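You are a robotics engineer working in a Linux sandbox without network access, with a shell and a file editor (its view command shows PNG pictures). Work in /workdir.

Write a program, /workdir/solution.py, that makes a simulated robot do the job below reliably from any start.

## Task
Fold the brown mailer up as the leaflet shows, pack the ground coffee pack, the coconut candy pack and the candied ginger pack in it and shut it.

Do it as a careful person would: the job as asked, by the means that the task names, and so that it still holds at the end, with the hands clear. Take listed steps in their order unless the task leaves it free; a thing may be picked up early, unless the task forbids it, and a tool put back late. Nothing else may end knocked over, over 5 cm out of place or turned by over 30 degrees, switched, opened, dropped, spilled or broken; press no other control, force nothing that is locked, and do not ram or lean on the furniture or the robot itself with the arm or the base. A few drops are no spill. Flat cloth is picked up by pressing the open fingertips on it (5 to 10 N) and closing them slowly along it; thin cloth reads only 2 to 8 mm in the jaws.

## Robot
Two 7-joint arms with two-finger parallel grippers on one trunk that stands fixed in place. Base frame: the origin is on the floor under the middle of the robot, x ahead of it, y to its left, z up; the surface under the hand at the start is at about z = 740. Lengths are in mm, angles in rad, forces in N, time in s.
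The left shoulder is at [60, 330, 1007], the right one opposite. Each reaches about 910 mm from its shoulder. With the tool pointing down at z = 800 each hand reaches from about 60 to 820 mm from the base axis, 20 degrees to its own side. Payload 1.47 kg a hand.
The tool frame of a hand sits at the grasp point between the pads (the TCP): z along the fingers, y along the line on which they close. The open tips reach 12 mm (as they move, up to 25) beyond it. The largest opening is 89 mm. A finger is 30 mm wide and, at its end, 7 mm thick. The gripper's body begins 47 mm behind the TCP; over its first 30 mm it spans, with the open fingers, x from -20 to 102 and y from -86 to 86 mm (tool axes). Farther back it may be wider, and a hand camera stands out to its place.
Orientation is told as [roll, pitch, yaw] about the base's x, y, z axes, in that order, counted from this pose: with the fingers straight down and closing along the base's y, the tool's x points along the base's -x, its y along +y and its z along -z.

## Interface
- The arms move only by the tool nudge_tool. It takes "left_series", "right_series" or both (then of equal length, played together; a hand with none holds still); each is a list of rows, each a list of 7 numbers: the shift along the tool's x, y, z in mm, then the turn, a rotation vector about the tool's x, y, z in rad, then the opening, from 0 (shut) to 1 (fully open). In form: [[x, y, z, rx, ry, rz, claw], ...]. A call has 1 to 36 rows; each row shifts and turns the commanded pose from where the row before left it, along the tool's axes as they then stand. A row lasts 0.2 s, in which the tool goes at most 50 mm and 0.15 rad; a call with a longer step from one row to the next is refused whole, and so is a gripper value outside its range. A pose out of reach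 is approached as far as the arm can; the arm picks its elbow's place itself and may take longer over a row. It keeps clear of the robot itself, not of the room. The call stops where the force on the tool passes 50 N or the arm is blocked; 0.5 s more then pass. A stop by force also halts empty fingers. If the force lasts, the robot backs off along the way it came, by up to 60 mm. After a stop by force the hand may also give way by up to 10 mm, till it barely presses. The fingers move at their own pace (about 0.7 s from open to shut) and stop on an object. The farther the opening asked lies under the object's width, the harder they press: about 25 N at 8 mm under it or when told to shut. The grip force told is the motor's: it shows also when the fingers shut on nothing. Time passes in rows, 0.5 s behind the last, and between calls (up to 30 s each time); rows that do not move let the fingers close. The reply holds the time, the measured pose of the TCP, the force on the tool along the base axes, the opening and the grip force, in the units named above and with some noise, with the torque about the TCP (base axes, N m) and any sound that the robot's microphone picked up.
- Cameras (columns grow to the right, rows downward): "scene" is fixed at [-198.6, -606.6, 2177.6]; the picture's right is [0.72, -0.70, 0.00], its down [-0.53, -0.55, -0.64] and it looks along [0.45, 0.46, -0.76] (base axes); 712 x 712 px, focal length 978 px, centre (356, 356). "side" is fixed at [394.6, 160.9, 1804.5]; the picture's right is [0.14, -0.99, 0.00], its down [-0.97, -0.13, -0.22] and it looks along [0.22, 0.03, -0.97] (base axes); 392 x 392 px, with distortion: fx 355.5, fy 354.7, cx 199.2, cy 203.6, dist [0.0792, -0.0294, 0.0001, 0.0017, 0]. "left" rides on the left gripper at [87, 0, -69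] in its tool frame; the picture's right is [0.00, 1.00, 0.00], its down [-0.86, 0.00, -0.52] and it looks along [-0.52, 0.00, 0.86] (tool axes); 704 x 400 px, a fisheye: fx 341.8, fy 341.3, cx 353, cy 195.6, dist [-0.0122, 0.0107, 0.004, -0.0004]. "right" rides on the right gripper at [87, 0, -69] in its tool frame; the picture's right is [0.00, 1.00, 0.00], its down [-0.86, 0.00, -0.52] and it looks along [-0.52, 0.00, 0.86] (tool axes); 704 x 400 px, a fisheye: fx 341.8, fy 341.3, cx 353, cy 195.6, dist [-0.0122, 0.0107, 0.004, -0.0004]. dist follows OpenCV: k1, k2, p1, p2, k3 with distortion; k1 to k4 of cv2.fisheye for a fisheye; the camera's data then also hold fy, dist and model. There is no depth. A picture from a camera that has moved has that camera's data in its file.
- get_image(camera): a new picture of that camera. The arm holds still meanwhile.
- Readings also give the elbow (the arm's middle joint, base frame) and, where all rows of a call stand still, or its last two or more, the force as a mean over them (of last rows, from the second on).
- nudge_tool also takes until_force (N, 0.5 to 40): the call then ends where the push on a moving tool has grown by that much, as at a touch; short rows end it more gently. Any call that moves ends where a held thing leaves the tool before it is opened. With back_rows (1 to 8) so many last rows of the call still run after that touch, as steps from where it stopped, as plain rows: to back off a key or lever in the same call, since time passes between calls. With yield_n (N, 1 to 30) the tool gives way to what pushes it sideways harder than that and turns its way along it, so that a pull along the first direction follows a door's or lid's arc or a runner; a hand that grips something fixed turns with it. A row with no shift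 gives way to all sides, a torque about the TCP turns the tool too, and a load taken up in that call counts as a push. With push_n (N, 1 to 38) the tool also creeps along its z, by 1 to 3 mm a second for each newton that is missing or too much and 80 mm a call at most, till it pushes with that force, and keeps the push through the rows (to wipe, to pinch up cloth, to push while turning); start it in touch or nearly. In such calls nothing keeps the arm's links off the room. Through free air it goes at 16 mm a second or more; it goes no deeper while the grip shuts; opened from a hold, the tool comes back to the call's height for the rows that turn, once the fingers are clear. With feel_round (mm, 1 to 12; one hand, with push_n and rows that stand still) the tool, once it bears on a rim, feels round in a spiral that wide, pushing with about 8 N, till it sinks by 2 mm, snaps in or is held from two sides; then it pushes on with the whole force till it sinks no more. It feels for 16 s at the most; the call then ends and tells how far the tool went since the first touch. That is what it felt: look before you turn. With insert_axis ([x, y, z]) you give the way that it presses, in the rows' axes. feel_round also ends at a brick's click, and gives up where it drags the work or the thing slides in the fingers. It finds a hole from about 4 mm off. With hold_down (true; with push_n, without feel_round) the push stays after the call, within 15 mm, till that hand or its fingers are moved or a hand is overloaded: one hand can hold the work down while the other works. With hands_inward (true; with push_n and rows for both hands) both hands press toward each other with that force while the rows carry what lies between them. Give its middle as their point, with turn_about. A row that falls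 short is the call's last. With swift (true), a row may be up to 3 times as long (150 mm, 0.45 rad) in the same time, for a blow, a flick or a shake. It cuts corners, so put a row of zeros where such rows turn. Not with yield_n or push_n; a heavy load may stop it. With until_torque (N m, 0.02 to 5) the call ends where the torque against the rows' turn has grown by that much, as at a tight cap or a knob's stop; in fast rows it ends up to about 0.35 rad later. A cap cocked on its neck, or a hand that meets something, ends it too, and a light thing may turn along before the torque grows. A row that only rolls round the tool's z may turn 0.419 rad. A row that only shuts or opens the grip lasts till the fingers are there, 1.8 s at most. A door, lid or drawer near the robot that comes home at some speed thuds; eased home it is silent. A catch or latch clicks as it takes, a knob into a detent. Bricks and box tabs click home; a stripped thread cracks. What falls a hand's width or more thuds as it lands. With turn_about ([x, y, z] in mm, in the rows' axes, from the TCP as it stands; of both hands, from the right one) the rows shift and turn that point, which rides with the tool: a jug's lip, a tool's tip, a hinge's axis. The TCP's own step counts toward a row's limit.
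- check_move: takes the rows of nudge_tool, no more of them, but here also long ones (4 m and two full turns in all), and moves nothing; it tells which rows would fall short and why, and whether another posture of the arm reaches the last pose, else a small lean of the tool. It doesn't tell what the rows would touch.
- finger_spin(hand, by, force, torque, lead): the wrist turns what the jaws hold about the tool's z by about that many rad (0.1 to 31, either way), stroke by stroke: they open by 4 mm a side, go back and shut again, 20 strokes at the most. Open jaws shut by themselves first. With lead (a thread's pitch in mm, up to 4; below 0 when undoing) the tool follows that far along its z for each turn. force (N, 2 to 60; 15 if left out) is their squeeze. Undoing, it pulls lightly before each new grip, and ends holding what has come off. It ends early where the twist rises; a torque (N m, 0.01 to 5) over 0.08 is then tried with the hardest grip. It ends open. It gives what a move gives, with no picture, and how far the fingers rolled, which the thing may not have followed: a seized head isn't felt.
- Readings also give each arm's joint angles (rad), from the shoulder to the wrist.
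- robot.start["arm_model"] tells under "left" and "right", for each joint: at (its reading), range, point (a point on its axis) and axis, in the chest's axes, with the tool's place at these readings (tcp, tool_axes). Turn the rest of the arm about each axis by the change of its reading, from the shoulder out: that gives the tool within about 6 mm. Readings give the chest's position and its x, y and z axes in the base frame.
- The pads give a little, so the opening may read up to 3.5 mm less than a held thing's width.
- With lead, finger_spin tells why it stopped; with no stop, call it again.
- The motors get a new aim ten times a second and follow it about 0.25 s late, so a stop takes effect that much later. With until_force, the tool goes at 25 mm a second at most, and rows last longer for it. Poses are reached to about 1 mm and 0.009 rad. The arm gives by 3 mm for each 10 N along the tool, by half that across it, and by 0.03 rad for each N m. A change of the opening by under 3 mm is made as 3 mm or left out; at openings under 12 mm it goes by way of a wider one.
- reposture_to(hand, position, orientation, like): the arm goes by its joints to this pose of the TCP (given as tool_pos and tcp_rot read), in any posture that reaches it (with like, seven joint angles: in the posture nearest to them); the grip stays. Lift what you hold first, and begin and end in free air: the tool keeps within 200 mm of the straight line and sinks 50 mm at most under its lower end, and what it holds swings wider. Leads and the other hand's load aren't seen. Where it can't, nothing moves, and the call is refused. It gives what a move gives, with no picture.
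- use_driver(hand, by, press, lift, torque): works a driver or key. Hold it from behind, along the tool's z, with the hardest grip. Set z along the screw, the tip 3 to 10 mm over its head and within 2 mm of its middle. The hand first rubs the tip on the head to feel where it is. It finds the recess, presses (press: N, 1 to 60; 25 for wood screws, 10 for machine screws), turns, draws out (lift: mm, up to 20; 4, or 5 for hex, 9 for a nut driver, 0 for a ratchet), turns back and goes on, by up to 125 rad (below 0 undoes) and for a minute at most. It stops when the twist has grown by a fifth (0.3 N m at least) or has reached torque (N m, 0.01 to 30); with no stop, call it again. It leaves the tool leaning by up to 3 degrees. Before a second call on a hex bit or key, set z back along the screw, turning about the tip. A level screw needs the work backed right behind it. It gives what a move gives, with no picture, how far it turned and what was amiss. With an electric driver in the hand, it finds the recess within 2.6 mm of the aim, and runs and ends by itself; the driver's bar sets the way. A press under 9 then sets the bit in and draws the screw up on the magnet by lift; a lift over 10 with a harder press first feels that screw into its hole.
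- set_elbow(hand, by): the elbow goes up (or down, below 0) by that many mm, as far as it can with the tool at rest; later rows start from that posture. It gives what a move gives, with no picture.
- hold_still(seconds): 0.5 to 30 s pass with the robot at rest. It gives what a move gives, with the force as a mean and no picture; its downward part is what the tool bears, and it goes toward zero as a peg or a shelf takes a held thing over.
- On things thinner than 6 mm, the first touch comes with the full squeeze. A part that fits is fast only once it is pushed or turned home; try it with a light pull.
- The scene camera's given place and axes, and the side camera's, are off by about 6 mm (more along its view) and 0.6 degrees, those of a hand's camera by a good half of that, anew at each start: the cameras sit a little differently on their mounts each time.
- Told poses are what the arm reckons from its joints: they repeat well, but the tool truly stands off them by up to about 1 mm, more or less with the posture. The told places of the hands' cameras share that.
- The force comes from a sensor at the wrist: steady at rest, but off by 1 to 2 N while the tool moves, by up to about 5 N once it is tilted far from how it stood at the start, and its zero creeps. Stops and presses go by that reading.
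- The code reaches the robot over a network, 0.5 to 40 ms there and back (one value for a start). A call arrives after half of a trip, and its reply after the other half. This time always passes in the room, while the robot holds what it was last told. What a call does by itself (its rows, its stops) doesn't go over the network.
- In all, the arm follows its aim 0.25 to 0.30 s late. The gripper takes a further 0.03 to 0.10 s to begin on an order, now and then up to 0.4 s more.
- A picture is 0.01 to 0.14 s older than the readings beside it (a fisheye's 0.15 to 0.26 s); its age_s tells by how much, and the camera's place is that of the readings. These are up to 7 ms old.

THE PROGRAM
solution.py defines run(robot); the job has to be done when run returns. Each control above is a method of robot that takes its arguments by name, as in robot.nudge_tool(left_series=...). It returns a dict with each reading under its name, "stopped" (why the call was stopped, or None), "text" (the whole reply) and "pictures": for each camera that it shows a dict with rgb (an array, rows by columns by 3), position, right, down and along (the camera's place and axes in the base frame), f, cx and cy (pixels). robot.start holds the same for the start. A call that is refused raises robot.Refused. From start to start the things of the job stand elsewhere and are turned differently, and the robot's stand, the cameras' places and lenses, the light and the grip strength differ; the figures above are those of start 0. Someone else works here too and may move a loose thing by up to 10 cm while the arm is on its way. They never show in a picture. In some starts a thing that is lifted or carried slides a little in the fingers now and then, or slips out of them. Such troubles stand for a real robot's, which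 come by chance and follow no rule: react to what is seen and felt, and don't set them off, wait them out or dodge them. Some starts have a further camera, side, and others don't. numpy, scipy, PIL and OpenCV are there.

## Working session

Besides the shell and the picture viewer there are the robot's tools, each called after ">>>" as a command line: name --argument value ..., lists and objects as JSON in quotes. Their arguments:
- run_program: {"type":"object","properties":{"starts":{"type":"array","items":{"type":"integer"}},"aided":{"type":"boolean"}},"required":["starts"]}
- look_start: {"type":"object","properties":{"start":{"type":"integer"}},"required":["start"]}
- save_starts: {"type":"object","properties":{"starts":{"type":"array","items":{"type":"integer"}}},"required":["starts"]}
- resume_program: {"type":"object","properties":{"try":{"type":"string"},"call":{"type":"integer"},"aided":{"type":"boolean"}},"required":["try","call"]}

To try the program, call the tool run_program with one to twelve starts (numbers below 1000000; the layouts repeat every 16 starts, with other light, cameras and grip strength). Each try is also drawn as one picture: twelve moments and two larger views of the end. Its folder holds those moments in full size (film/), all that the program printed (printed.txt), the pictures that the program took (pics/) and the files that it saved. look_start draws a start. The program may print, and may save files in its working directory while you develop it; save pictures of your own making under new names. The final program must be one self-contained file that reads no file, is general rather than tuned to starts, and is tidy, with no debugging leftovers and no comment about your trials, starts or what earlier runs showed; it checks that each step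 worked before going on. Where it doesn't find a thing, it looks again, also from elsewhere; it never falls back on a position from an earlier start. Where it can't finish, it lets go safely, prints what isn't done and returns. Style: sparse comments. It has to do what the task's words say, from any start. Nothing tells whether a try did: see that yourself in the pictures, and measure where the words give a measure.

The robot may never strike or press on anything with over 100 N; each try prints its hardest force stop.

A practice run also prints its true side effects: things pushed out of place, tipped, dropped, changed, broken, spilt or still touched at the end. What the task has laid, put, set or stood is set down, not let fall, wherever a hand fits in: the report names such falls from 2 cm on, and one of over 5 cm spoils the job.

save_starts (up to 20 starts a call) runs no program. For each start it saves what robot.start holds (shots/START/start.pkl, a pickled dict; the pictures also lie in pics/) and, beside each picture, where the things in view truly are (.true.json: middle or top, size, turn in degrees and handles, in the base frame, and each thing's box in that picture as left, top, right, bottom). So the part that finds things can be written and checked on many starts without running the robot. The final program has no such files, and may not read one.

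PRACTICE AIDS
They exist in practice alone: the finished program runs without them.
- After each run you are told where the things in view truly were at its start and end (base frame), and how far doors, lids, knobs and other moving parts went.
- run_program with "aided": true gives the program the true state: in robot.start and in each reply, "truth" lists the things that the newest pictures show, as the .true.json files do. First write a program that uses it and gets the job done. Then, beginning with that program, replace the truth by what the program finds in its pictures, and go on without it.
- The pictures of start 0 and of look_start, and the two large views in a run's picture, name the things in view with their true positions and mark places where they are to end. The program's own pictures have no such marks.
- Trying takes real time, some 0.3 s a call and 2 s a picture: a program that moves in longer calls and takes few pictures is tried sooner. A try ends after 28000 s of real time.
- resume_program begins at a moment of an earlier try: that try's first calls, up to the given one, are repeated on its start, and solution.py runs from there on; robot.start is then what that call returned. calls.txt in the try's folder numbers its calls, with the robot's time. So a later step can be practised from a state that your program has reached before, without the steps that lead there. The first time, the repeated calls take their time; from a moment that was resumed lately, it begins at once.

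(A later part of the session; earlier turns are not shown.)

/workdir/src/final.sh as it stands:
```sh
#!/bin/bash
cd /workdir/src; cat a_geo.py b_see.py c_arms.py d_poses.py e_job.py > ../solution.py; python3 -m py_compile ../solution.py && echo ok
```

```bash
cd /workdir && src/final.sh && cat src/a_geo.py src/b_see.py && sed -n 80,184p src/d_poses.py && grep -n "truth\|pickle\|open(" solution.py
```

```text
ok
"""Folds the mailer, packs the three packs into it and shuts it. Lengths are in mm, angles in degrees."""
import itertools
import re
from contextlib import suppress

import cv2
import numpy as np
from scipy import ndimage
from scipy.spatial.transform import Rotation

X, Y, Z = np.eye(3)
DOWN = np.diag([-1.0, 1.0, -1.0])
SIDE = {'left': -1, 'right': 1}
OTHER = {'left': 'right', 'right': 'left'}
TABLE = 740.0
JAWS = 88.9
PACKS = ('coffee pack', 'coconut pack', 'ginger pack')


class Trouble(Exception):
    pass


def vec(*a):
    return np.array(a, float)


def unit(v):
    return v / np.linalg.norm(v)


def sin(angle):
    return np.sin(np.radians(angle))


def cos(angle):
    return np.cos(np.radians(angle))


def wrap(angle):
    return (angle + 180) % 360 - 180


def rot(axis, angle):
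    return Rotation.from_rotvec(axis * np.radians(angle)).as_matrix()


def frame(z, x):
    z = unit(z)
    x = unit(x - z * (x @ z))
    return np.column_stack([x, np.cross(z, x), z])


def reach(gap):
    """How far the fingertips stand out beyond the TCP at this opening."""
    return np.sqrt(55 ** 2 - (gap / 2 - 9) ** 2) - 29.95


# ---------------------------------------------------------------- shapes

class Panel:
    """A convex slab, hinged on its parent: its half-spaces, points along its rims and points on its face."""

    def __init__(self, outline, parent=None, hinge=Z, axis=X, thick=3):
        self.parent, self.hinge, self.axis = parent, hinge, axis
        corners = np.array([(*c, 0) for c in outline], float)
        normals, offsets, rim, runs = [Z, -Z], [thick, 0], [], []
        for a, b in zip(corners, np.roll(corners, -1, 0)):
            out = unit(np.cross(b - a, Z))
            normals.append(out * np.sign(out @ (a - corners.mean(0))))
            offsets.append(normals[-1] @ a)
            n = max(1, int(np.linalg.norm(b - a) / 7))
            rim += [a + (b - a) * (k + 0.5) / n + z * Z for k in range(n) for z in (0, thick)]
            runs += [unit(b - a)] * 2 * n
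        self.normals, self.offsets, self.rim, self.runs = map(np.array, (normals, offsets, rim, runs))
        grid = np.mgrid[-207:208:18, -100:250:20, thick:thick + 1].reshape(3, -1).T * vec(1, 1, 1)
        self.face = grid[np.all(grid @ self.normals[2:].T < self.offsets[2:] - 1, 1)]


def mirrored(half):
    return half + [(-u, v) for u, v in half[::-1]]


def blank():
    """The mailer's panels, in its own axes: x along the box, y towards the lid, z up from the table."""
    panels = {
        'base': Panel(mirrored([(103, -52), (103, 52)])),
        'front': Panel(mirrored([(100, -105), (100, -52)]), 'base', vec(0, -52, 1.5), -X),
        'back': Panel(mirrored([(100, 52), (100, 105)]), 'base', vec(0, 52, 1.5)),
        'lid': Panel(mirrored([(92, 105), (92, 204)]), 'back', vec(0, 105, 1.5)),
        'tuck': Panel(mirrored([(89, 204), (89, 234), (82, 246), (68, 252)]), 'lid', vec(0, 204, 1.5)),
    }
    ear = [(100, 54), (145, 54), (148, 57), (148, 88), (124, 101), (100, 103)]
    wing = [(92, 107), (104, 111), (117, 121), (128, 134), (137.5, 152), (137.5, 183), (92, 199)]
    for side, s in SIDE.items():
        for name, parent, outline in (
                ('front ear', 'front', [(u, -v) for u, v in ear]),
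                ('back ear', 'back', ear),
                ('wing', 'lid', wing),
                ('outer', 'base', [(103, -53), (156, -53), (156, 53), (103, 53)]),
                ('top', side + ' outer', [(156, -50), (163, -49), (163, 49), (156, 50)]),
                ('inner', side + ' top', [(163, -48.5), (215, -46), (215, 46), (163, 48.5)])):
            panels[f'{side} {name}'] = Panel([(s * u, v) for u, v in outline], parent,
                                             vec(s * outline[0][0], 0, 1.5), -s * Y)
    return panels


MAILER = blank()
PACK = {'body': Panel(mirrored([(22, -35), (22, 35)]), thick=22)}


class Thing:
    """Where the mailer or a pack lies and how it is folded, and hand poses told in its axes."""

    def __init__(self, name, x, y, yaw, angles=()):
        self.name, self.origin, self.yaw, self.axes = name, vec(x, y, TABLE), yaw, rot(Z, yaw)
        self.shape = PACK if name in PACKS else MAILER
        self.angles = dict.fromkeys(self.shape, 0.0) | dict(angles)

    def moved(self, x, y, yaw):
        return Thing(self.name, self.origin[0] + x, self.origin[1] + y, self.yaw + yaw, self.angles)

    def folded(self, angles):
        return Thing(self.name, *self.origin[:2], self.yaw, self.angles | angles)

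    def panels(self):
        """Each panel with its turn and shift."""
        placed = {None: (None, self.axes, self.origin)}
        for name, panel in self.shape.items():
            _, R, t = placed[panel.parent]
            turn = rot(panel.axis, self.angles[name])
            placed[name] = panel, R @ turn, t + R @ (panel.hinge - turn @ panel.hinge)
        return [placed[name] for name in self.shape]

    def rims(self):
        parts = [(panel.rim @ R.T + t, panel.runs @ R.T) for panel, R, t in self.panels()]
        return [np.vstack(part) for part in zip(*parts)]

    def faces(self):
        return np.vstack([panel.face @ R.T + t for panel, R, t in self.panels()])

    def covers(self, eye, points):
        """Which of the rays from the eye through these points meet it."""
        met = np.zeros(len(points), bool)
        for panel, R, t in self.panels():
            rate = panel.normals @ R.T @ (points - eye).T + 1e-9
            far = (panel.offsets - panel.normals @ R.T @ (eye - t))[:, None] / rate
            met |= np.where(rate < 0, far, 0).max(0) < np.where(rate > 0, far, np.inf).min(0)
        return met

    def at(self, point):
        return self.origin + self.axes @ point

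    def off(self, other):
        """Roughly how far its points lie from those of the other."""
        size = 35 if self.shape is PACK else 100
        return np.linalg.norm(self.origin - other.origin) + size * abs(np.radians(wrap(self.yaw - other.yaw)))

    def tips(self, point, R, gap=0):
        """The pose with the middle between the fingertips at this point."""
        return self.at(point - R[:, 2] * reach(gap)), self.axes @ R, gap

    def touch(self, point, normal, R):
        """The pose with the shut fingers' end against the face that has this outward normal."""
        n = R.T @ normal
        return self.tips(point + normal * (15 * abs(n[0]) + 6 * abs(n[1])), R)


# ---------------------------------------------------------------- seeing

def ramp(values, low, high):
    return np.clip((values - low) / (high - low), 0, 1)


def tones(rgb):
    """Log of red over green, of blue over green, and of green."""
    r, g, b = np.log(cv2.GaussianBlur(rgb.astype(np.float32), (0, 0), 0.7) + 4).transpose(2, 0, 1)
    return np.dstack([r - g, b - g, g])


def table_tone(rgb):
    """The middling tone among the bright greenish pixels."""
    found = tones(rgb).reshape(-1, 3)
    return np.median(found[(found[:, 0] < 0.03) & (found[:, 2] > np.percentile(found[:, 2], 60))], 0)


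def hulls(mask):
    """The mask with its patches made convex, which takes in a pale label."""
    out = np.zeros(mask.shape, np.float32)
    for patch in cv2.findContours(mask.astype(np.uint8), cv2.RETR_EXTERNAL, cv2.CHAIN_APPROX_SIMPLE)[0]:
        if cv2.contourArea(patch) > 20:
            cv2.fillConvexPoly(out, cv2.convexHull(patch), 1)
    return cv2.GaussianBlur(out, (0, 0), 0.7)


class View:
    """A hand camera's picture, sorted by its colours as they differ from the table's."""

    def __init__(self, hand, picture, table, mount):
        self.hand, self.picture = hand, picture
        self.seat(mount)
        red, blue, light = (tones(picture['rgb']) - table).transpose(2, 0, 1)
        brown, pink = (0.79 * red - 0.61 * blue) / 0.356, (0.61 * red + 0.79 * blue) / 0.2
        card = ramp(brown, 0, 1) * ramp(pink, 1, 0) * (light > -1.7)
        vivid = (pink < -0.9) & (blue < -0.12) & (light > -1.7)
        printed = hulls(vivid)
        self.table = ramp(np.hypot(brown, 1.2 * pink), 1, 0) * (light > -1.1) * (1 - printed)
        self.ground = self.table + ramp(pink, 0, 1) * (brown > 0.8) * (light > -0.8)
        self.solid = np.maximum(card, printed)
        self.colour = {
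            'mailer': card,
            'coffee pack': hulls((card > 0.5) & (brown > 1.25) & (brown < 2.25) & (light < -0.55)),
            'coconut pack': hulls(vivid & (brown < 1.2)),
            'ginger pack': hulls((brown > 2) & (light > -0.75)),
        }

    def seat(self, mount):
        """Corrects the camera's told place by a shift and a turn in its own axes."""
        told = np.column_stack([self.picture[k] for k in ('right', 'down', 'along')])
        self.eye = self.picture['position'] + told @ mount[:3]
        self.axes = told @ Rotation.from_rotvec(np.radians(mount[3:])).as_matrix()

    def pixels(self, points):
        c = self.picture
        x, y, z = np.moveaxis((points - self.eye) @ self.axes, -1, 0)
        r = np.hypot(x, y) + 1e-9
        angle = np.minimum(np.arctan2(r, z), 1.5)
        scale = angle * (1 + sum(k * angle ** (2 * i + 2) for i, k in enumerate(c['dist']))) / r
        return c['cy'] + c['fy'] * y * scale, c['cx'] + c['f'] * x * scale

    def read(self, layer, points):
        return ndimage.map_coordinates(layer, self.pixels(points), order=1)

    def border(self, points, out, span):
        """At what multiple of `out` from each point a thing gives way to the ground; nan where none does."""
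        steps = np.linspace(-span, span, 21)
        band = max(2, span / 6) * vec(0.5, 1, 1.5)
        at = points[:, None, None] + out[:, None, None] * (steps[:, None] + np.r_[-band, band])[..., None]
        score = self.read(self.solid, at[:, :, :3]).mean(2) * self.read(self.ground, at[:, :, 3:]).mean(2)
        best = (score - 0.15 * abs(steps) / span).argmax(1)
        peak = score[np.arange(len(best)), best]
        weight = np.maximum(score - 0.6 * peak[:, None], 0) * (abs(steps - steps[best, None]) < 2 * band[1]) + 1e-9
        return np.where((peak > 0.4) & (best % 20 > 0), weight @ steps / weight.sum(1), np.nan)

    def outline(self, thing, span):
        """The rim points found on a thing's outline, the planes through the eye in which they were seen, and how
        many ought to have been found."""
        points, runs = thing.rims()
        out = np.cross(points - self.eye, runs)
        out /= np.linalg.norm(out, axis=1)[:, None]
        side = thing.covers(self.eye, points - 0.5 * out) * 1 - thing.covers(self.eye, points + 0.5 * out)
        out *= side[:, None] * np.linalg.norm(points - self.eye, axis=1)[:, None] / self.picture['f']
        index = np.flatnonzero(~thing.covers(self.eye, points + 5 * out) & (side != 0))
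        points, runs, out, side = points[index], runs[index], out[index], side[index, None]
        found = self.border(points, out, span)
        seen = np.isfinite(found)
        shown = np.minimum(*(self.read(self.solid + self.ground, points + by * out) for by in (-3, 3))) > 0.6
        planes = (np.cross(points + found[:, None] * out - self.eye, runs) * side)[seen]
        return index[seen], planes / np.linalg.norm(planes, axis=1)[:, None] @ self.axes, np.sum(shown | seen)


def fit(thing, views, loose=(), mounts=()):
    """Moves a thing, bends its loose panels (name: how far it may be off) and reseats the cameras whose mounts are
    given, till its outline lies on that in the pictures. Also returns the share of the outline that agrees."""
    loose = dict(loose)
    doubt = vec(40, 40, 20, *loose.values(), *[3, 3, 3, 0.4, 0.4, 0.4] * len(mounts))

    def state(x):
        for hand, mount in zip(mounts, x[3 + len(loose):].reshape(-1, 6)):
            mounts[hand] = mount
        for view in views if mounts else ():
            view.seat(mounts[view.hand])
        return thing.moved(*x[:3]).folded({name: thing.angles[name] + by for name, by in zip(loose, x[3:])})

    def misses(x):
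        points = state(x).rims()[0]
        rays = [(points[index] - view.eye) @ view.axes for view, (index, _, _) in zip(views, seen)]
        return np.concatenate([view.picture['f'] * np.sum(ray * planes, 1) / np.linalg.norm(ray, axis=1)
                               for view, ray, (_, planes, _) in zip(views, rays, seen)])

    x = np.zeros(len(doubt))
    for span in (16, 10, 6, 4, 4):
        seen = [view.outline(state(x), span) for view in views]
        miss = misses(x)
        slope = np.column_stack([(misses(x + 0.05 * d) - miss) / 0.05 for d in np.eye(len(x))])
        step = np.zeros(len(x))
        for scale in span * vec(0.6, 0.4, 0.3, 0.3, 0.3):
            weighted = slope.T * 0.5 / (1 + ((miss + slope @ step) / scale) ** 2) ** 2
            step = np.linalg.solve(weighted @ slope + np.diag(doubt ** -2), -weighted @ miss - x / doubt ** 2)
        x += step
    least = 16 if thing.shape is PACK else 50
    return state(x), np.sum(abs(misses(x)) < 2) / max(sum(s[2] for s in seen), least)


def search(thing, views, x, y, turn):
    """The place, within these spans, where a thing lies best on its colour in the pictures."""
    step = 10 if thing.shape is PACK else 16
    points = thing.faces() - thing.origin
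    shifts = np.mgrid[-x:x + 1:step, -y:y + 1:step, :1].reshape(3, -1).T
    layers = [view.colour[thing.name] - 0.7 * view.ground for view in views]
    best = []
    for yaw in np.arange(-turn, turn + 1, 160 / step):
        at = thing.origin + shifts[:, None] + points @ rot(Z, yaw).T
        score = sum(view.read(layer, at).sum(1) for view, layer in zip(views, layers))
        best.append((score.max(), *shifts[score.argmax(), :2], yaw))
    return thing.moved(*max(best)[1:])


def coloured(thing, views):
    """The share of a thing's face that shows its colour, in the picture that shows most."""
    return max(view.read(view.colour[thing.name], thing.faces()).mean() for view in views)


def locate(thing, views, loose=(), x=120, y=120, turn=40):
    """A thing where it was expected or, failing that, within these spans; None if it isn't seen."""
    fits = [fit(thing, views, loose)]
    if fits[0][1] > (0.45 if thing.shape is PACK else 0.7) and fits[0][0].off(thing) < 20:
        return fits[0][0]
    near = search(thing, views, x, y, turn)
    fits += [fit(near.moved(0, 0, by), views, loose) for by in range(0, 180, 30 if thing.shape is PACK else 180)]
    found, share = max(fits, key=lambda f: f[1] * (coloured(f[0], views) > 0.5))
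    return found if share > 0.25 and coloured(found, views) > 0.5 else None


def bend(thing, name, views):
    """The angle, from a panel's own down to flat, at which the mailer covers most card and least ground."""
    angles = np.linspace(thing.angles[name], 0, 16)
    rays = thing.at(55 * Y) + np.mgrid[-300:301:5, -350:351:5, :1].reshape(3, -1).T
    scores = 0.7 * angles
    for view in views:
        shown = view.read(view.colour['mailer'] - 2.5 * ramp(view.ground, 0.1, 0.4), rays)
        scores += [shown @ thing.folded({name: angle}).covers(view.eye, rays) for angle in angles]
    return angles[scores.argmax()]


def table_edge(views):
    """The x at which the table begins, from cameras that are over it."""
    grid = np.moveaxis(np.mgrid[150:750:2, -500:501:20, TABLE:TABLE + 1], 0, -1)
    votes = sum(view.read(2 * view.table + view.solid - 1, grid).sum((1, 2)) for view in views)
    return 151 + 2 * np.argmin(np.cumsum(votes))
def round_front(box, angle):
    along, normal = vec(0, -cos(angle), sin(angle)), vec(0, -sin(angle), -cos(angle))
    hinge = vec(35, -52, 1.5) + 1.5 * normal
    if angle < 60:
        return flank(box, hinge + 53 * along)
    return box.touch(hinge + 38 * along, normal, leaning(0, np.interp(angle, (90, 120), (front_lean(box), 30))))


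def round_back(box, angle):
    u, r, side = between(angle, (15, 45, 100, 112, 120, 128, 135), (125, 118, 112, 100, 60, 0, -20),
                         (118, 118, 115, 110, 90, 50, 38), (50, 50, 50, 40, 15, 0, 0))
    R = leaning(side, camera=Y)
    along, normal = vec(0, cos(angle), sin(angle)), vec(0, sin(angle), -cos(angle))
    past_wing = max(0, R[:, 2] @ normal) * (140 - u) / sin(50)
    return box.touch(vec(u, 52, 1.5) + r * along + (1.5 + past_wing) * normal, normal, R)


def round_back_ear(box, s, angle):
    side, front, z, r, v = between(angle, (0, 50, 90, 130), (50, 48, 25, 5), (0, 12, 20, 18), (14, 16, 20, 22),
                                   (40, 37, 33, 33), (52, 52, 52, 57))
    along, normal = vec(s * cos(angle), -sin(angle), 0), vec(s * sin(angle), cos(angle), 0)
    return box.touch(vec(s * 100, v, z) + r * along + 1.5 * normal, normal, leaning(s * side, front))


def round_front_ear(box, s, angle):
    along, normal = vec(s * cos(angle), sin(angle), 0), vec(s * sin(angle), -cos(angle), 0)
    return box.touch(vec(s * 100, -52, 14) + 33 * along + 1.5 * normal, normal, leaning())


def round_wing(box, s, angle):
    side, front = between(angle, (0, 50, 90, 130, 160), (35, 35, 20, 5, 0), (0, 10, 18, 22, 25))
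    along, normal = vec(s * cos(angle), -sin(angle), 0), vec(s * sin(angle), cos(angle), 0)
    return box.touch(vec(s * 92, 52, 112) + 38 * along + 1.5 * normal, normal, leaning(s * side, front))


def inner_finger(box, s, corner, v, R, gap):
    """The pose with the inner finger's outer corner at this (distance from the middle, height)."""
    inward = R[:, 1] * np.sign(-s * R[0, 1])
    return box.tips(vec(s * corner[0], v, corner[1]) - (gap / 2 + 6) * inward, R, gap)


def raising_side(box, s, angle):
    side, front, v = between(angle, (20, 45, 60, 90), (30, 30, 32, 22), (0, 0, 5, 12), (-35, -25, -15, -3))
    along, normal = vec(cos(angle), sin(angle)), vec(sin(angle), -cos(angle))
    corner = vec(103, 1.5) + 1.5 * normal
    if angle < 60:
        corner += 112 * along + 22 * vec(-sin(side), -cos(side)) + 6 * vec(cos(side), -sin(side))
    else:
        corner += np.interp(angle, (60, 90), (90, 97)) * along + np.interp(angle, (60, 80), (6, 0)) * normal
    return inner_finger(box, s, corner, v, leaning(s * side, front), 0)


def on_inner_wall(angle, r):
    """A point on the inner wall and its normal, seen from the front, with it tipped this far over the outer one."""
    top = min(0.9 * angle, 88)
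    along, normal = vec(-sin(angle), cos(angle)), vec(cos(angle), sin(angle))
    return vec(103 - 7 * sin(top), 54.5 + 7 * cos(top)) + r * along + 1.5 * normal, normal


def tipping_side(box, s, angle, r):
    (u, z), (nu, nz) = on_inner_wall(angle, r)
    return box.touch(vec(s * u, -3, z), vec(s * nu, 0, nz), leaning(s * np.interp(angle, (0, 60), (26, 0)), 12))


def rolling_side(box, s, angle, gap):
    corner = on_inner_wall(angle, 36)[0] + vec(-6, 2)
    return inner_finger(box, s, corner, -3, leaning(s * np.interp(angle, (95, 115), (-6, 0)), 12), gap)


def pinching_side(box, s, gap, z, outer_pad=104.5):
    return box.tips(vec(s * (outer_pad - gap / 2), -3, z), leaning(0, 12), gap)


def wringing_side(box, s, lean, z):
    """The jaws lean inward on the double wall: the inner tip at its foot, the outer pad at its top."""
    gap = 10 * cos(lean) + (55 - z) * sin(lean)
    return *box.tips(vec(s * (94.5 + gap / 2), -3, z), leaning(-s * lean, 12), gap)[:2], 0


def lid_point(lid, tuck, along_lid, along_tuck=0, out=0):
    """A point of the lid, or of the tuck flap, that far outside its middle plane."""
    last = lid + tuck if along_tuck else lid
    return (vec(0, 52, 54.5) + along_lid * vec(0, -sin(lid), cos(lid)) + along_tuck * vec(0, -sin(last), cos(last))
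            + out * vec(0, cos(last), sin(last)))


def on_tuck(box, lid, tuck, gap, r=26):
    return *box.tips(lid_point(lid, tuck, 99, r), rot(X, lid + tuck) @ leaning(45, camera=-X), 3)[:2], gap


def behind_lid(box, lid):
    """The open jaws upright, with the rear fingertip on the lid's outside."""
    return box.tips(20 * X + lid_point(lid, 0, 82, 0, 1.5) - 37.5 * Y, leaning(camera=X), 75)


def astride(box, lid, tuck, along_lid):
    """The jaws astride the edge between lid and tuck flap, one fingertip on each."""
    rear, front = lid_point(lid, tuck, along_lid, 0, 1.5), lid_point(lid, tuck, 99, 33, 1.5)
    return box.tips(20 * X + (rear + front) / 2, frame(np.cross(rear - front, X), X), np.linalg.norm(rear - front))


def pushing_lid(box, z, lean, gap=49):
    """The rear fingertip at this height on the lid, the front one clear of the front wall."""
    R = rot(X, lean) @ leaning(camera=X)
    return box.tips(vec(20, gap - 60, z) + gap / 2 * R[:, 1], R, gap)
```

```bash
cd /workdir && cp solution.py final_v2.py && md5sum solution.py
```

```text
f7ffa45926172503bc7863df302b64c6  solution.py
```

>>> run_program --starts '[2000,2001,2002,2003,2005,2006,2007,2009,2011,2012,2013,2014]'

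```text
start 2000: the program ran to its end; ended at 1103 s after 606 calls; force stops 0; side effects: none; picture: runs/066_start2000/film.png
truly, at the start (base frame, mm): brown mailer middle [550.0, 61.0, 741.0], turned -67.0 degrees; ground coffee pack middle [597.0, 452.0, 751.0], turned 20.0 degrees; brown mailer inside top [553.0, 63.0, 743.0], turned -67.0 degrees; coconut candy pack middle [620.0, -225.0, 751.0], turned -167.0 degrees; candied ginger pack middle [812.0, -37.0, 751.0], turned 159.0 degrees; brown mailer left inner wall middle [476.0, 235.0, 741.0], turned to 0.0 degrees (shut 90.0, open 0.0); brown mailer left wall top middle [487.0, 208.0, 741.0], turned to -0.0 degrees (shut 90.0, open 0.0); brown mailer left outer wall middle [499.0, 181.0, 741.0], turned to -0.0 degrees (shut 90.0, open 0.0); brown mailer left back ear middle [572.0, 203.0, 741.0], turned to 0.0 degrees (shut 90.0, open 0.0); brown mailer left front ear middle [431.0, 143.0, 741.0], turned to -0.0 degrees (shut 90.0, open 0.0); brown mailer left lid wing middle [649.0, 224.0, 741.0], turned to 0.0 degrees (shut 90.0, open 0.0); brown mailer back wall middle [622.0, 92.0, 741.0], turned to -0.0 degrees (shut 90.0, open 0.0); brown mailer front wall middle [478.0, 31.0, 741.0], turned to 0.0 degrees (shut 90.0, open 0.0); brown mailer lid middle [692.0, 122.0, 741.0], turned to -0.0 degrees (shut 90.0, open 0.0); brown mailer right front ear middle [527.0, -81.0, 741.0], turned to -0.0 degrees (shut 90.0, open 0.0); brown mailer tuck flap middle [759.0, 150.0, 741.0], turned to -0.0 degrees (shut 90.0, open 0.0)
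truly, at the end (base frame, mm): brown mailer middle [537.0, -3.0, 741.0], turned -90.0 degrees; brown mailer inside top [541.0, -3.0, 743.0], turned -90.0 degrees; coconut candy pack middle [544.0, -59.0, 754.0], turned -89.0 degrees; candied ginger pack middle [543.0, -3.0, 754.0], turned 90.0 degrees; brown mailer right wall top middle [538.0, -103.0, 794.0], turned to 93.2 degrees (shut 90.0, open 0.0); brown mailer left wall top middle [537.0, 97.0, 794.0], turned to 91.3 degrees (shut 90.0, open 0.0); brown mailer right front ear middle [508.0, -103.0, 767.0], turned to 89.4 degrees (shut 90.0, open 0.0); brown mailer left front ear middle [508.0, 97.0, 767.0], turned to 89.4 degrees (shut 90.0, open 0.0); brown mailer right outer wall middle [538.0, -107.0, 768.0], turned to 89.5 degrees (shut 90.0, open 0.0); brown mailer right lid wing middle [538.0, -93.0, 773.0], turned to 95.1 degrees (shut 90.0, open 0.0); brown mailer left outer wall middle [537.0, 101.0, 768.0], turned to 89.5 degrees (shut 90.0, open 0.0); brown mailer left lid wing middle [538.0, 87.0, 773.0], turned to 95.3 degrees (shut 90.0, open 0.0); brown mailer right inner wall middle [538.0, -99.0, 768.0], turned to 86.0 degrees (shut 90.0, open 0.0); brown mailer left inner wall middle [537.0, 93.0, 769.0], turned to 88.0 degrees (shut 90.0, open 0.0); brown mailer right back ear middle [566.0, -103.0, 766.0], turned to 89.4 degrees (shut 90.0, open 0.0); brown mailer left back ear middle [566.0, 97.0, 766.0], turned to 89.4 degrees (shut 90.0, open 0.0)
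truly, parts that move: brown mailer left inner wall turns from 90 (shut) to 0 (open) degrees: 0 at the start, 0 to 111 on the way, 88 at the end; brown mailer left wall top turns from 90 (shut) to 0 (open) degrees: -0 at the start, -0.2 to 98.7 on the way, 91.3 at the end; brown mailer left outer wall turns from 90 (shut) to 0 (open) degrees: -0 at the start, -0.1 to 90.5 on the way, 89.5 at the end; brown mailer left back ear turns from 90 (shut) to 0 (open) degrees: 0 at the start, -9.2 to 156.5 on the way, 89.4 at the end; brown mailer left front ear turns from 90 (shut) to 0 (open) degrees: -0 at the start, -8.6 to 156.4 on the way, 89.4 at the end; brown mailer left lid wing turns from 90 (shut) to 0 (open) degrees: 0 at the start, 0 to 163.6 on the way, 95.3 at the end; brown mailer back wall turns from 90 (shut) to 0 (open) degrees: -0 at the start, -0 to 140.4 on the way, 91.2 at the end; brown mailer front wall turns from 90 (shut) to 0 (open) degrees: 0 at the start, 0 to 138.8 on the way, 89.3 at the end
The mailer is packed and shut.

start 2001: the program ran to its end; ended at 1082 s after 592 calls; force stops 0; side effects: none; picture: runs/066_start2001/film.png
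truly, at the start (base frame, mm): brown mailer middle [334.0, -13.0, 741.0], turned -78.0 degrees; ground coffee pack middle [422.0, 334.0, 751.0], turned 89.0 degrees; brown mailer inside top [338.0, -12.0, 743.0], turned -78.0 degrees; coconut candy pack middle [641.0, -224.0, 751.0], turned 40.0 degrees; candied ginger pack middle [380.0, -297.0, 751.0], turned -35.0 degrees; brown mailer right inner wall middle [373.0, -198.0, 741.0], turned to 0.0 degrees (shut 90.0, open 0.0); brown mailer right wall top middle [367.0, -169.0, 741.0], turned to 0.0 degrees (shut 90.0, open 0.0); brown mailer right outer wall middle [361.0, -140.0, 741.0], turned to -0.0 degrees (shut 90.0, open 0.0); brown mailer right back ear middle [435.0, -117.0, 741.0], turned to 0.0 degrees (shut 90.0, open 0.0); brown mailer right front ear middle [285.0, -148.0, 741.0], turned to -0.0 degrees (shut 90.0, open 0.0); brown mailer right lid wing middle [509.0, -89.0, 741.0], turned to 0.0 degrees (shut 90.0, open 0.0); brown mailer left back ear middle [384.0, 123.0, 741.0], turned to 0.0 degrees (shut 90.0, open 0.0); brown mailer left outer wall middle [307.0, 114.0, 741.0], turned to -0.0 degrees (shut 90.0, open 0.0); brown mailer back wall middle [411.0, 3.0, 741.0], turned to -0.0 degrees (shut 90.0, open 0.0); brown mailer left lid wing middle [463.0, 128.0, 741.0], turned to 0.0 degrees (shut 90.0, open 0.0); brown mailer left wall top middle [301.0, 144.0, 741.0], turned to 0.0 degrees (shut 90.0, open 0.0)
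truly, at the end (base frame, mm): brown mailer middle [489.0, -9.0, 741.0], turned -91.0 degrees; ground coffee pack middle [494.0, 45.0, 754.0], turned -91.0 degrees; brown mailer inside top [493.0, -9.0, 743.0], turned -91.0 degrees; coconut candy pack middle [494.0, -68.0, 754.0], turned 91.0 degrees; candied ginger pack middle [493.0, -9.0, 754.0], turned 91.0 degrees; brown mailer right wall top middle [488.0, -109.0, 794.0], turned to 93.1 degrees (shut 90.0, open 0.0); brown mailer left wall top middle [491.0, 91.0, 794.0], turned to 92.6 degrees (shut 90.0, open 0.0); brown mailer left front ear middle [461.0, 91.0, 767.0], turned to 89.4 degrees (shut 90.0, open 0.0); brown mailer right front ear middle [458.0, -109.0, 767.0], turned to 89.4 degrees (shut 90.0, open 0.0); brown mailer right outer wall middle [488.0, -113.0, 768.0], turned to 89.5 degrees (shut 90.0, open 0.0); brown mailer right lid wing middle [489.0, -100.0, 773.0], turned to 94.8 degrees (shut 90.0, open 0.0); brown mailer left lid wing middle [491.0, 81.0, 773.0], turned to 95.3 degrees (shut 90.0, open 0.0); brown mailer left outer wall middle [491.0, 94.0, 768.0], turned to 89.5 degrees (shut 90.0, open 0.0); brown mailer left inner wall middle [491.0, 87.0, 768.0], turned to 86.6 degrees (shut 90.0, open 0.0); brown mailer right inner wall middle [488.0, -106.0, 768.0], turned to 86.2 degrees (shut 90.0, open 0.0); brown mailer right back ear middle [517.0, -110.0, 766.0], turned to 89.4 degrees (shut 90.0, open 0.0)
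truly, parts that move: brown mailer right inner wall turns from 90 (shut) to 0 (open) degrees: 0 at the start, 0 to 110.7 on the way, 86.2 at the end; brown mailer right wall top turns from 90 (shut) to 0 (open) degrees: 0 at the start, -0.1 to 98.7 on the way, 93.1 at the end; brown mailer right outer wall turns from 90 (shut) to 0 (open) degrees: -0 at the start, -0 to 90.5 on the way, 89.5 at the end; brown mailer right back ear turns from 90 (shut) to 0 (open) degrees: 0 at the start, -0.9 to 154.6 on the way, 89.4 at the end; brown mailer right front ear turns from 90 (shut) to 0 (open) degrees: -0 at the start, -10.7 to 161.1 on the way, 89.4 at the end; brown mailer right lid wing turns from 90 (shut) to 0 (open) degrees: 0 at the start, 0 to 162.7 on the way, 94.8 at the end; brown mailer left back ear turns from 90 (shut) to 0 (open) degrees: 0 at the start, -8.7 to 153.8 on the way, 89.4 at the end; brown mailer left outer wall turns from 90 (shut) to 0 (open) degrees: -0 at the start, -0.1 to 90.5 on the way, 89.5 at the end
The mailer is packed and shut.

start 2002: the program ran to its end; ended at 1246 s after 704 calls; force stops 0; side effects: none; picture: runs/066_start2002/film.png
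truly, at the start (base frame, mm): brown mailer middle [614.0, 119.0, 741.0], turned -80.0 degrees; ground coffee pack middle [720.0, 360.0, 751.0], turned 70.0 degrees; brown mailer inside top [618.0, 120.0, 743.0], turned -80.0 degrees; coconut candy pack middle [668.0, -252.0, 751.0], turned 176.0 degrees; candied ginger pack middle [650.0, -348.0, 751.0], turned -26.0 degrees; brown mailer left front ear middle [517.0, 226.0, 741.0], turned to -0.0 degrees (shut 90.0, open 0.0); brown mailer front wall middle [538.0, 105.0, 741.0], turned to 0.0 degrees (shut 90.0, open 0.0); brown mailer left outer wall middle [591.0, 247.0, 741.0], turned to -0.0 degrees (shut 90.0, open 0.0); brown mailer left wall top middle [586.0, 276.0, 741.0], turned to -0.0 degrees (shut 90.0, open 0.0); brown mailer left inner wall middle [581.0, 305.0, 741.0], turned to 0.0 degrees (shut 90.0, open 0.0); brown mailer right front ear middle [561.0, -15.0, 741.0], turned to -0.0 degrees (shut 90.0, open 0.0); brown mailer left back ear middle [668.0, 253.0, 741.0], turned to 0.0 degrees (shut 90.0, open 0.0); brown mailer back wall middle [691.0, 133.0, 741.0], turned to -0.0 degrees (shut 90.0, open 0.0); brown mailer right outer wall middle [638.0, -9.0, 741.0], turned to -0.0 degrees (shut 90.0, open 0.0); brown mailer right wall top middle [643.0, -39.0, 741.0], turned to 0.0 degrees (shut 90.0, open 0.0); brown mailer right inner wall middle [648.0, -67.0, 741.0], turned to 0.0 degrees (shut 90.0, open 0.0)
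truly, at the end (base frame, mm): brown mailer middle [528.0, -6.0, 741.0], turned -90.0 degrees; ground coffee pack middle [531.0, 50.0, 754.0], turned -90.0 degrees; brown mailer inside top [532.0, -6.0, 743.0], turned -90.0 degrees; coconut candy pack middle [534.0, -62.0, 754.0], turned -90.0 degrees; candied ginger pack middle [536.0, -8.0, 754.0], turned 90.0 degrees; brown mailer right wall top middle [527.0, -106.0, 794.0], turned to 92.9 degrees (shut 90.0, open 0.0); brown mailer left wall top middle [529.0, 94.0, 794.0], turned to 91.0 degrees (shut 90.0, open 0.0); brown mailer right front ear middle [498.0, -106.0, 767.0], turned to 89.4 degrees (shut 90.0, open 0.0); brown mailer left front ear middle [499.0, 94.0, 767.0], turned to 89.4 degrees (shut 90.0, open 0.0); brown mailer right outer wall middle [527.0, -109.0, 768.0], turned to 89.5 degrees (shut 90.0, open 0.0); brown mailer right lid wing middle [528.0, -95.0, 773.0], turned to 97.6 degrees (shut 90.0, open 0.0); brown mailer left outer wall middle [529.0, 98.0, 768.0], turned to 89.5 degrees (shut 90.0, open 0.0); brown mailer left lid wing middle [529.0, 84.0, 773.0], turned to 95.5 degrees (shut 90.0, open 0.0); brown mailer right inner wall middle [527.0, -102.0, 768.0], turned to 86.3 degrees (shut 90.0, open 0.0); brown mailer left inner wall middle [529.0, 91.0, 769.0], turned to 88.2 degrees (shut 90.0, open 0.0); brown mailer right back ear middle [556.0, -106.0, 766.0], turned to 89.4 degrees (shut 90.0, open 0.0)
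truly, parts that move: brown mailer left front ear turns from 90 (shut) to 0 (open) degrees: -0 at the start, -7.7 to 160 on the way, 89.4 at the end; brown mailer front wall turns from 90 (shut) to 0 (open) degrees: 0 at the start, 0 to 138.4 on the way, 89.2 at the end; brown mailer left outer wall turns from 90 (shut) to 0 (open) degrees: -0 at the start, -0 to 90.5 on the way, 89.5 at the end; brown mailer left wall top turns from 90 (shut) to 0 (open) degrees: -0 at the start, -0.2 to 98.8 on the way, 91 at the end; brown mailer left inner wall turns from 90 (shut) to 0 (open) degrees: 0 at the start, 0 to 111.7 on the way, 88.2 at the end; brown mailer right front ear turns from 90 (shut) to 0 (open) degrees: -0 at the start, -7.7 to 161 on the way, 89.4 at the end; brown mailer left back ear turns from 90 (shut) to 0 (open) degrees: 0 at the start, -9.4 to 153.7 on the way, 89.4 at the end; brown mailer back wall turns from 90 (shut) to 0 (open) degrees: -0 at the start, -0 to 140.6 on the way, 91.2 at the end
Trying to set the coconut pack aside: the coconut pack slipped
Trying to fold the right wing: the right wing stands at 86 degrees only
The mailer is packed and shut.

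start 2003: the program ran to its end; ended at 1113 s after 606 calls; force stops 0; side effects: none; picture: runs/066_start2003/film.png
truly, at the start (base frame, mm): brown mailer middle [579.0, -25.0, 741.0], turned -100.0 degrees; ground coffee pack middle [772.0, 155.0, 751.0], turned 94.0 degrees; brown mailer inside top [583.0, -25.0, 743.0], turned -100.0 degrees; coconut candy pack middle [681.0, -295.0, 751.0], turned 81.0 degrees; candied ginger pack middle [760.0, -416.0, 751.0], turned -57.0 degrees; brown mailer right inner wall middle [545.0, -211.0, 741.0], turned to 0.0 degrees (shut 90.0, open 0.0); brown mailer right wall top middle [550.0, -182.0, 741.0], turned to 0.0 degrees (shut 90.0, open 0.0); brown mailer front wall middle [502.0, -11.0, 741.0], turned to 0.0 degrees (shut 90.0, open 0.0); brown mailer left front ear middle [525.0, 109.0, 741.0], turned to -0.0 degrees (shut 90.0, open 0.0); brown mailer right front ear middle [481.0, -131.0, 741.0], turned to -0.0 degrees (shut 90.0, open 0.0); brown mailer right outer wall middle [555.0, -153.0, 741.0], turned to -0.0 degrees (shut 90.0, open 0.0); brown mailer right back ear middle [632.0, -159.0, 741.0], turned to 0.0 degrees (shut 90.0, open 0.0); brown mailer left outer wall middle [602.0, 103.0, 741.0], turned to -0.0 degrees (shut 90.0, open 0.0); brown mailer left wall top middle [607.0, 133.0, 741.0], turned to -0.0 degrees (shut 90.0, open 0.0); brown mailer left inner wall middle [612.0, 161.0, 741.0], turned to 0.0 degrees (shut 90.0, open 0.0); brown mailer right lid wing middle [712.0, -162.0, 741.0], turned to 0.0 degrees (shut 90.0, open 0.0)
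truly, at the end (base frame, mm): brown mailer middle [582.0, -7.0, 741.0], turned -91.0 degrees; ground coffee pack middle [588.0, 49.0, 754.0], turned -91.0 degrees; brown mailer inside top [586.0, -7.0, 743.0], turned -91.0 degrees; coconut candy pack middle [588.0, -63.0, 754.0], turned -91.0 degrees; candied ginger pack middle [587.0, -7.0, 754.0], turned 90.0 degrees; brown mailer right wall top middle [580.0, -107.0, 794.0], turned to 93.1 degrees (shut 90.0, open 0.0); brown mailer left wall top middle [584.0, 94.0, 794.0], turned to 91.3 degrees (shut 90.0, open 0.0); brown mailer right front ear middle [551.0, -106.0, 767.0], turned to 89.4 degrees (shut 90.0, open 0.0); brown mailer left front ear middle [555.0, 94.0, 767.0], turned to 89.4 degrees (shut 90.0, open 0.0); brown mailer right outer wall middle [580.0, -110.0, 768.0], turned to 89.5 degrees (shut 90.0, open 0.0); brown mailer right lid wing middle [581.0, -97.0, 773.0], turned to 95.0 degrees (shut 90.0, open 0.0); brown mailer right inner wall middle [580.0, -103.0, 768.0], turned to 86.1 degrees (shut 90.0, open 0.0); brown mailer left lid wing middle [585.0, 84.0, 773.0], turned to 94.6 degrees (shut 90.0, open 0.0); brown mailer left outer wall middle [584.0, 97.0, 768.0], turned to 89.5 degrees (shut 90.0, open 0.0); brown mailer left inner wall middle [584.0, 90.0, 769.0], turned to 87.9 degrees (shut 90.0, open 0.0); brown mailer right back ear middle [609.0, -107.0, 766.0], turned to 89.4 degrees (shut 90.0, open 0.0)
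truly, parts that move: brown mailer right inner wall turns from 90 (shut) to 0 (open) degrees: 0 at the start, 0 to 110.3 on the way, 86.1 at the end; brown mailer right wall top turns from 90 (shut) to 0 (open) degrees: 0 at the start, 0 to 99 on the way, 93.1 at the end; brown mailer front wall turns from 90 (shut) to 0 (open) degrees: 0 at the start, 0 to 139.2 on the way, 89.2 at the end; brown mailer left front ear turns from 90 (shut) to 0 (open) degrees: -0 at the start, -9.5 to 160.1 on the way, 89.4 at the end; brown mailer right front ear turns from 90 (shut) to 0 (open) degrees: -0 at the start, -9.5 to 159.7 on the way, 89.4 at the end; brown mailer right outer wall turns from 90 (shut) to 0 (open) degrees: -0 at the start, -0 to 90.5 on the way, 89.5 at the end; brown mailer right back ear turns from 90 (shut) to 0 (open) degrees: 0 at the start, -1.3 to 151.8 on the way, 89.4 at the end; brown mailer left outer wall turns from 90 (shut) to 0 (open) degrees: -0 at the start, -0.1 to 90.5 on the way, 89.5 at the end
The mailer is packed and shut.

start 2005: the program ran to its end; ended at 999 s after 605 calls; force stops 2, the hardest at 54 N; side effects: none; picture: runs/066_start2005/film.png
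truly, at the start (base frame, mm): brown mailer middle [612.0, 123.0, 741.0], turned 13.0 degrees; ground coffee pack middle [626.0, 475.0, 751.0], turned -90.0 degrees; brown mailer inside top [611.0, 127.0, 743.0], turned 13.0 degrees; coconut candy pack middle [710.0, -220.0, 751.0], turned 70.0 degrees; candied ginger pack middle [638.0, -69.0, 751.0], turned -73.0 degrees; brown mailer tuck flap middle [561.0, 345.0, 741.0], turned to -0.0 degrees (shut 90.0, open 0.0); brown mailer left lid wing middle [469.0, 249.0, 741.0], turned to 0.0 degrees (shut 90.0, open 0.0); brown mailer lid middle [577.0, 274.0, 741.0], turned to -0.0 degrees (shut 90.0, open 0.0); brown mailer left back ear middle [476.0, 170.0, 741.0], turned to 0.0 degrees (shut 90.0, open 0.0); brown mailer back wall middle [594.0, 200.0, 741.0], turned to -0.0 degrees (shut 90.0, open 0.0); brown mailer right lid wing middle [685.0, 300.0, 741.0], turned to 0.0 degrees (shut 90.0, open 0.0); brown mailer left front ear middle [510.0, 21.0, 741.0], turned to -0.0 degrees (shut 90.0, open 0.0); brown mailer left inner wall middle [428.0, 81.0, 741.0], turned to -0.0 degrees (shut 90.0, open 0.0); brown mailer left wall top middle [456.0, 87.0, 741.0], turned to -0.0 degrees (shut 90.0, open 0.0); brown mailer left outer wall middle [486.0, 94.0, 741.0], turned to -0.0 degrees (shut 90.0, open 0.0); brown mailer right back ear middle [714.0, 226.0, 741.0], turned to 0.0 degrees (shut 90.0, open 0.0)
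truly, at the end (base frame, mm): brown mailer middle [549.0, -62.0, 741.0], turned -94.0 degrees; ground coffee pack middle [499.0, 460.0, 751.0], turned -90.0 degrees; brown mailer inside top [553.0, -62.0, 743.0], turned -94.0 degrees; coconut candy pack middle [499.0, -419.0, 751.0], turned 70.0 degrees; candied ginger pack middle [600.0, -419.0, 751.0], turned -73.0 degrees; brown mailer tuck flap middle [624.0, -67.0, 916.0], turned to 0.1 degrees (shut 90.0, open 0.0); brown mailer right lid wing middle [607.0, -177.0, 844.0], turned to 1.3 degrees (shut 90.0, open 0.0); brown mailer left lid wing middle [622.0, 44.0, 844.0], turned to -1.0 degrees (shut 90.0, open 0.0); brown mailer left inner wall middle [558.0, 69.0, 802.0], turned to -8.6 degrees (shut 90.0, open 0.0); brown mailer lid middle [615.0, -66.0, 844.0], turned to 0.4 degrees (shut 90.0, open 0.0); brown mailer left wall top middle [559.0, 82.0, 776.0], turned to 87.6 degrees (shut 90.0, open 0.0); brown mailer left front ear middle [523.0, 40.0, 770.0], turned to 88.4 degrees (shut 90.0, open 0.0); brown mailer right front ear middle [510.0, -160.0, 770.0], turned to 88.0 degrees (shut 90.0, open 0.0); brown mailer left back ear middle [589.0, 37.0, 769.0], turned to 87.2 degrees (shut 90.0, open 0.0); brown mailer right back ear middle [575.0, -165.0, 769.0], turned to 86.6 degrees (shut 90.0, open 0.0); brown mailer left outer wall middle [558.0, 62.0, 757.0], turned to 36.6 degrees (shut 90.0, open 0.0)
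truly, parts that move: brown mailer tuck flap turns from 90 (shut) to 0 (open) degrees: -0 at the start, -0 to 0.1 on the way, 0.1 at the end; brown mailer left lid wing turns from 90 (shut) to 0 (open) degrees: 0 at the start, -1.1 to 0.1 on the way, -1 at the end; brown mailer lid turns from 90 (shut) to 0 (open) degrees: -0 at the start, -0 to 6.6 on the way, 0.4 at the end; brown mailer left back ear turns from 90 (shut) to 0 (open) degrees: 0 at the start, -9.5 to 157.1 on the way, 87.2 at the end; brown mailer back wall turns from 90 (shut) to 0 (open) degrees: -0 at the start, -0 to 140.6 on the way, 82 at the end; brown mailer right lid wing turns from 90 (shut) to 0 (open) degrees: 0 at the start, 0 to 4.7 on the way, 1.3 at the end; brown mailer left front ear turns from 90 (shut) to 0 (open) degrees: -0 at the start, -8.8 to 159.2 on the way, 88.4 at the end; brown mailer left inner wall turns from 90 (shut) to 0 (open) degrees: -0 at the start, -81 to 8.2 on the way, -8.6 at the end
Trying to fold the left side: stopped in row 4 (left hand): the force on the tool passed its limit at 54 N (the readings are from after the stop); the commanded pose is now the measured one
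Trying to fold the left side: nothing bears under the fingers
Trying to fold the left side: nothing bears under the fingers
Trying to fold the left side: the tab did not click
Trying to fold the left side: stopped in row 9 (left hand): the force on the tool passed its limit at 53 N (the readings are from after the stop); the commanded pose is now the measured one
Not done: fold the left side, fold the right side, set the mailer straight, put the coffee pack in, put the coconut pack in, put the ginger pack in, fold the left wing, fold the right wing, crease the tuck flap, shut the lid

start 2006: the program ran to its end; ended at 1171 s after 677 calls; force stops 0; side effects: none; picture: runs/066_start2006/film.png
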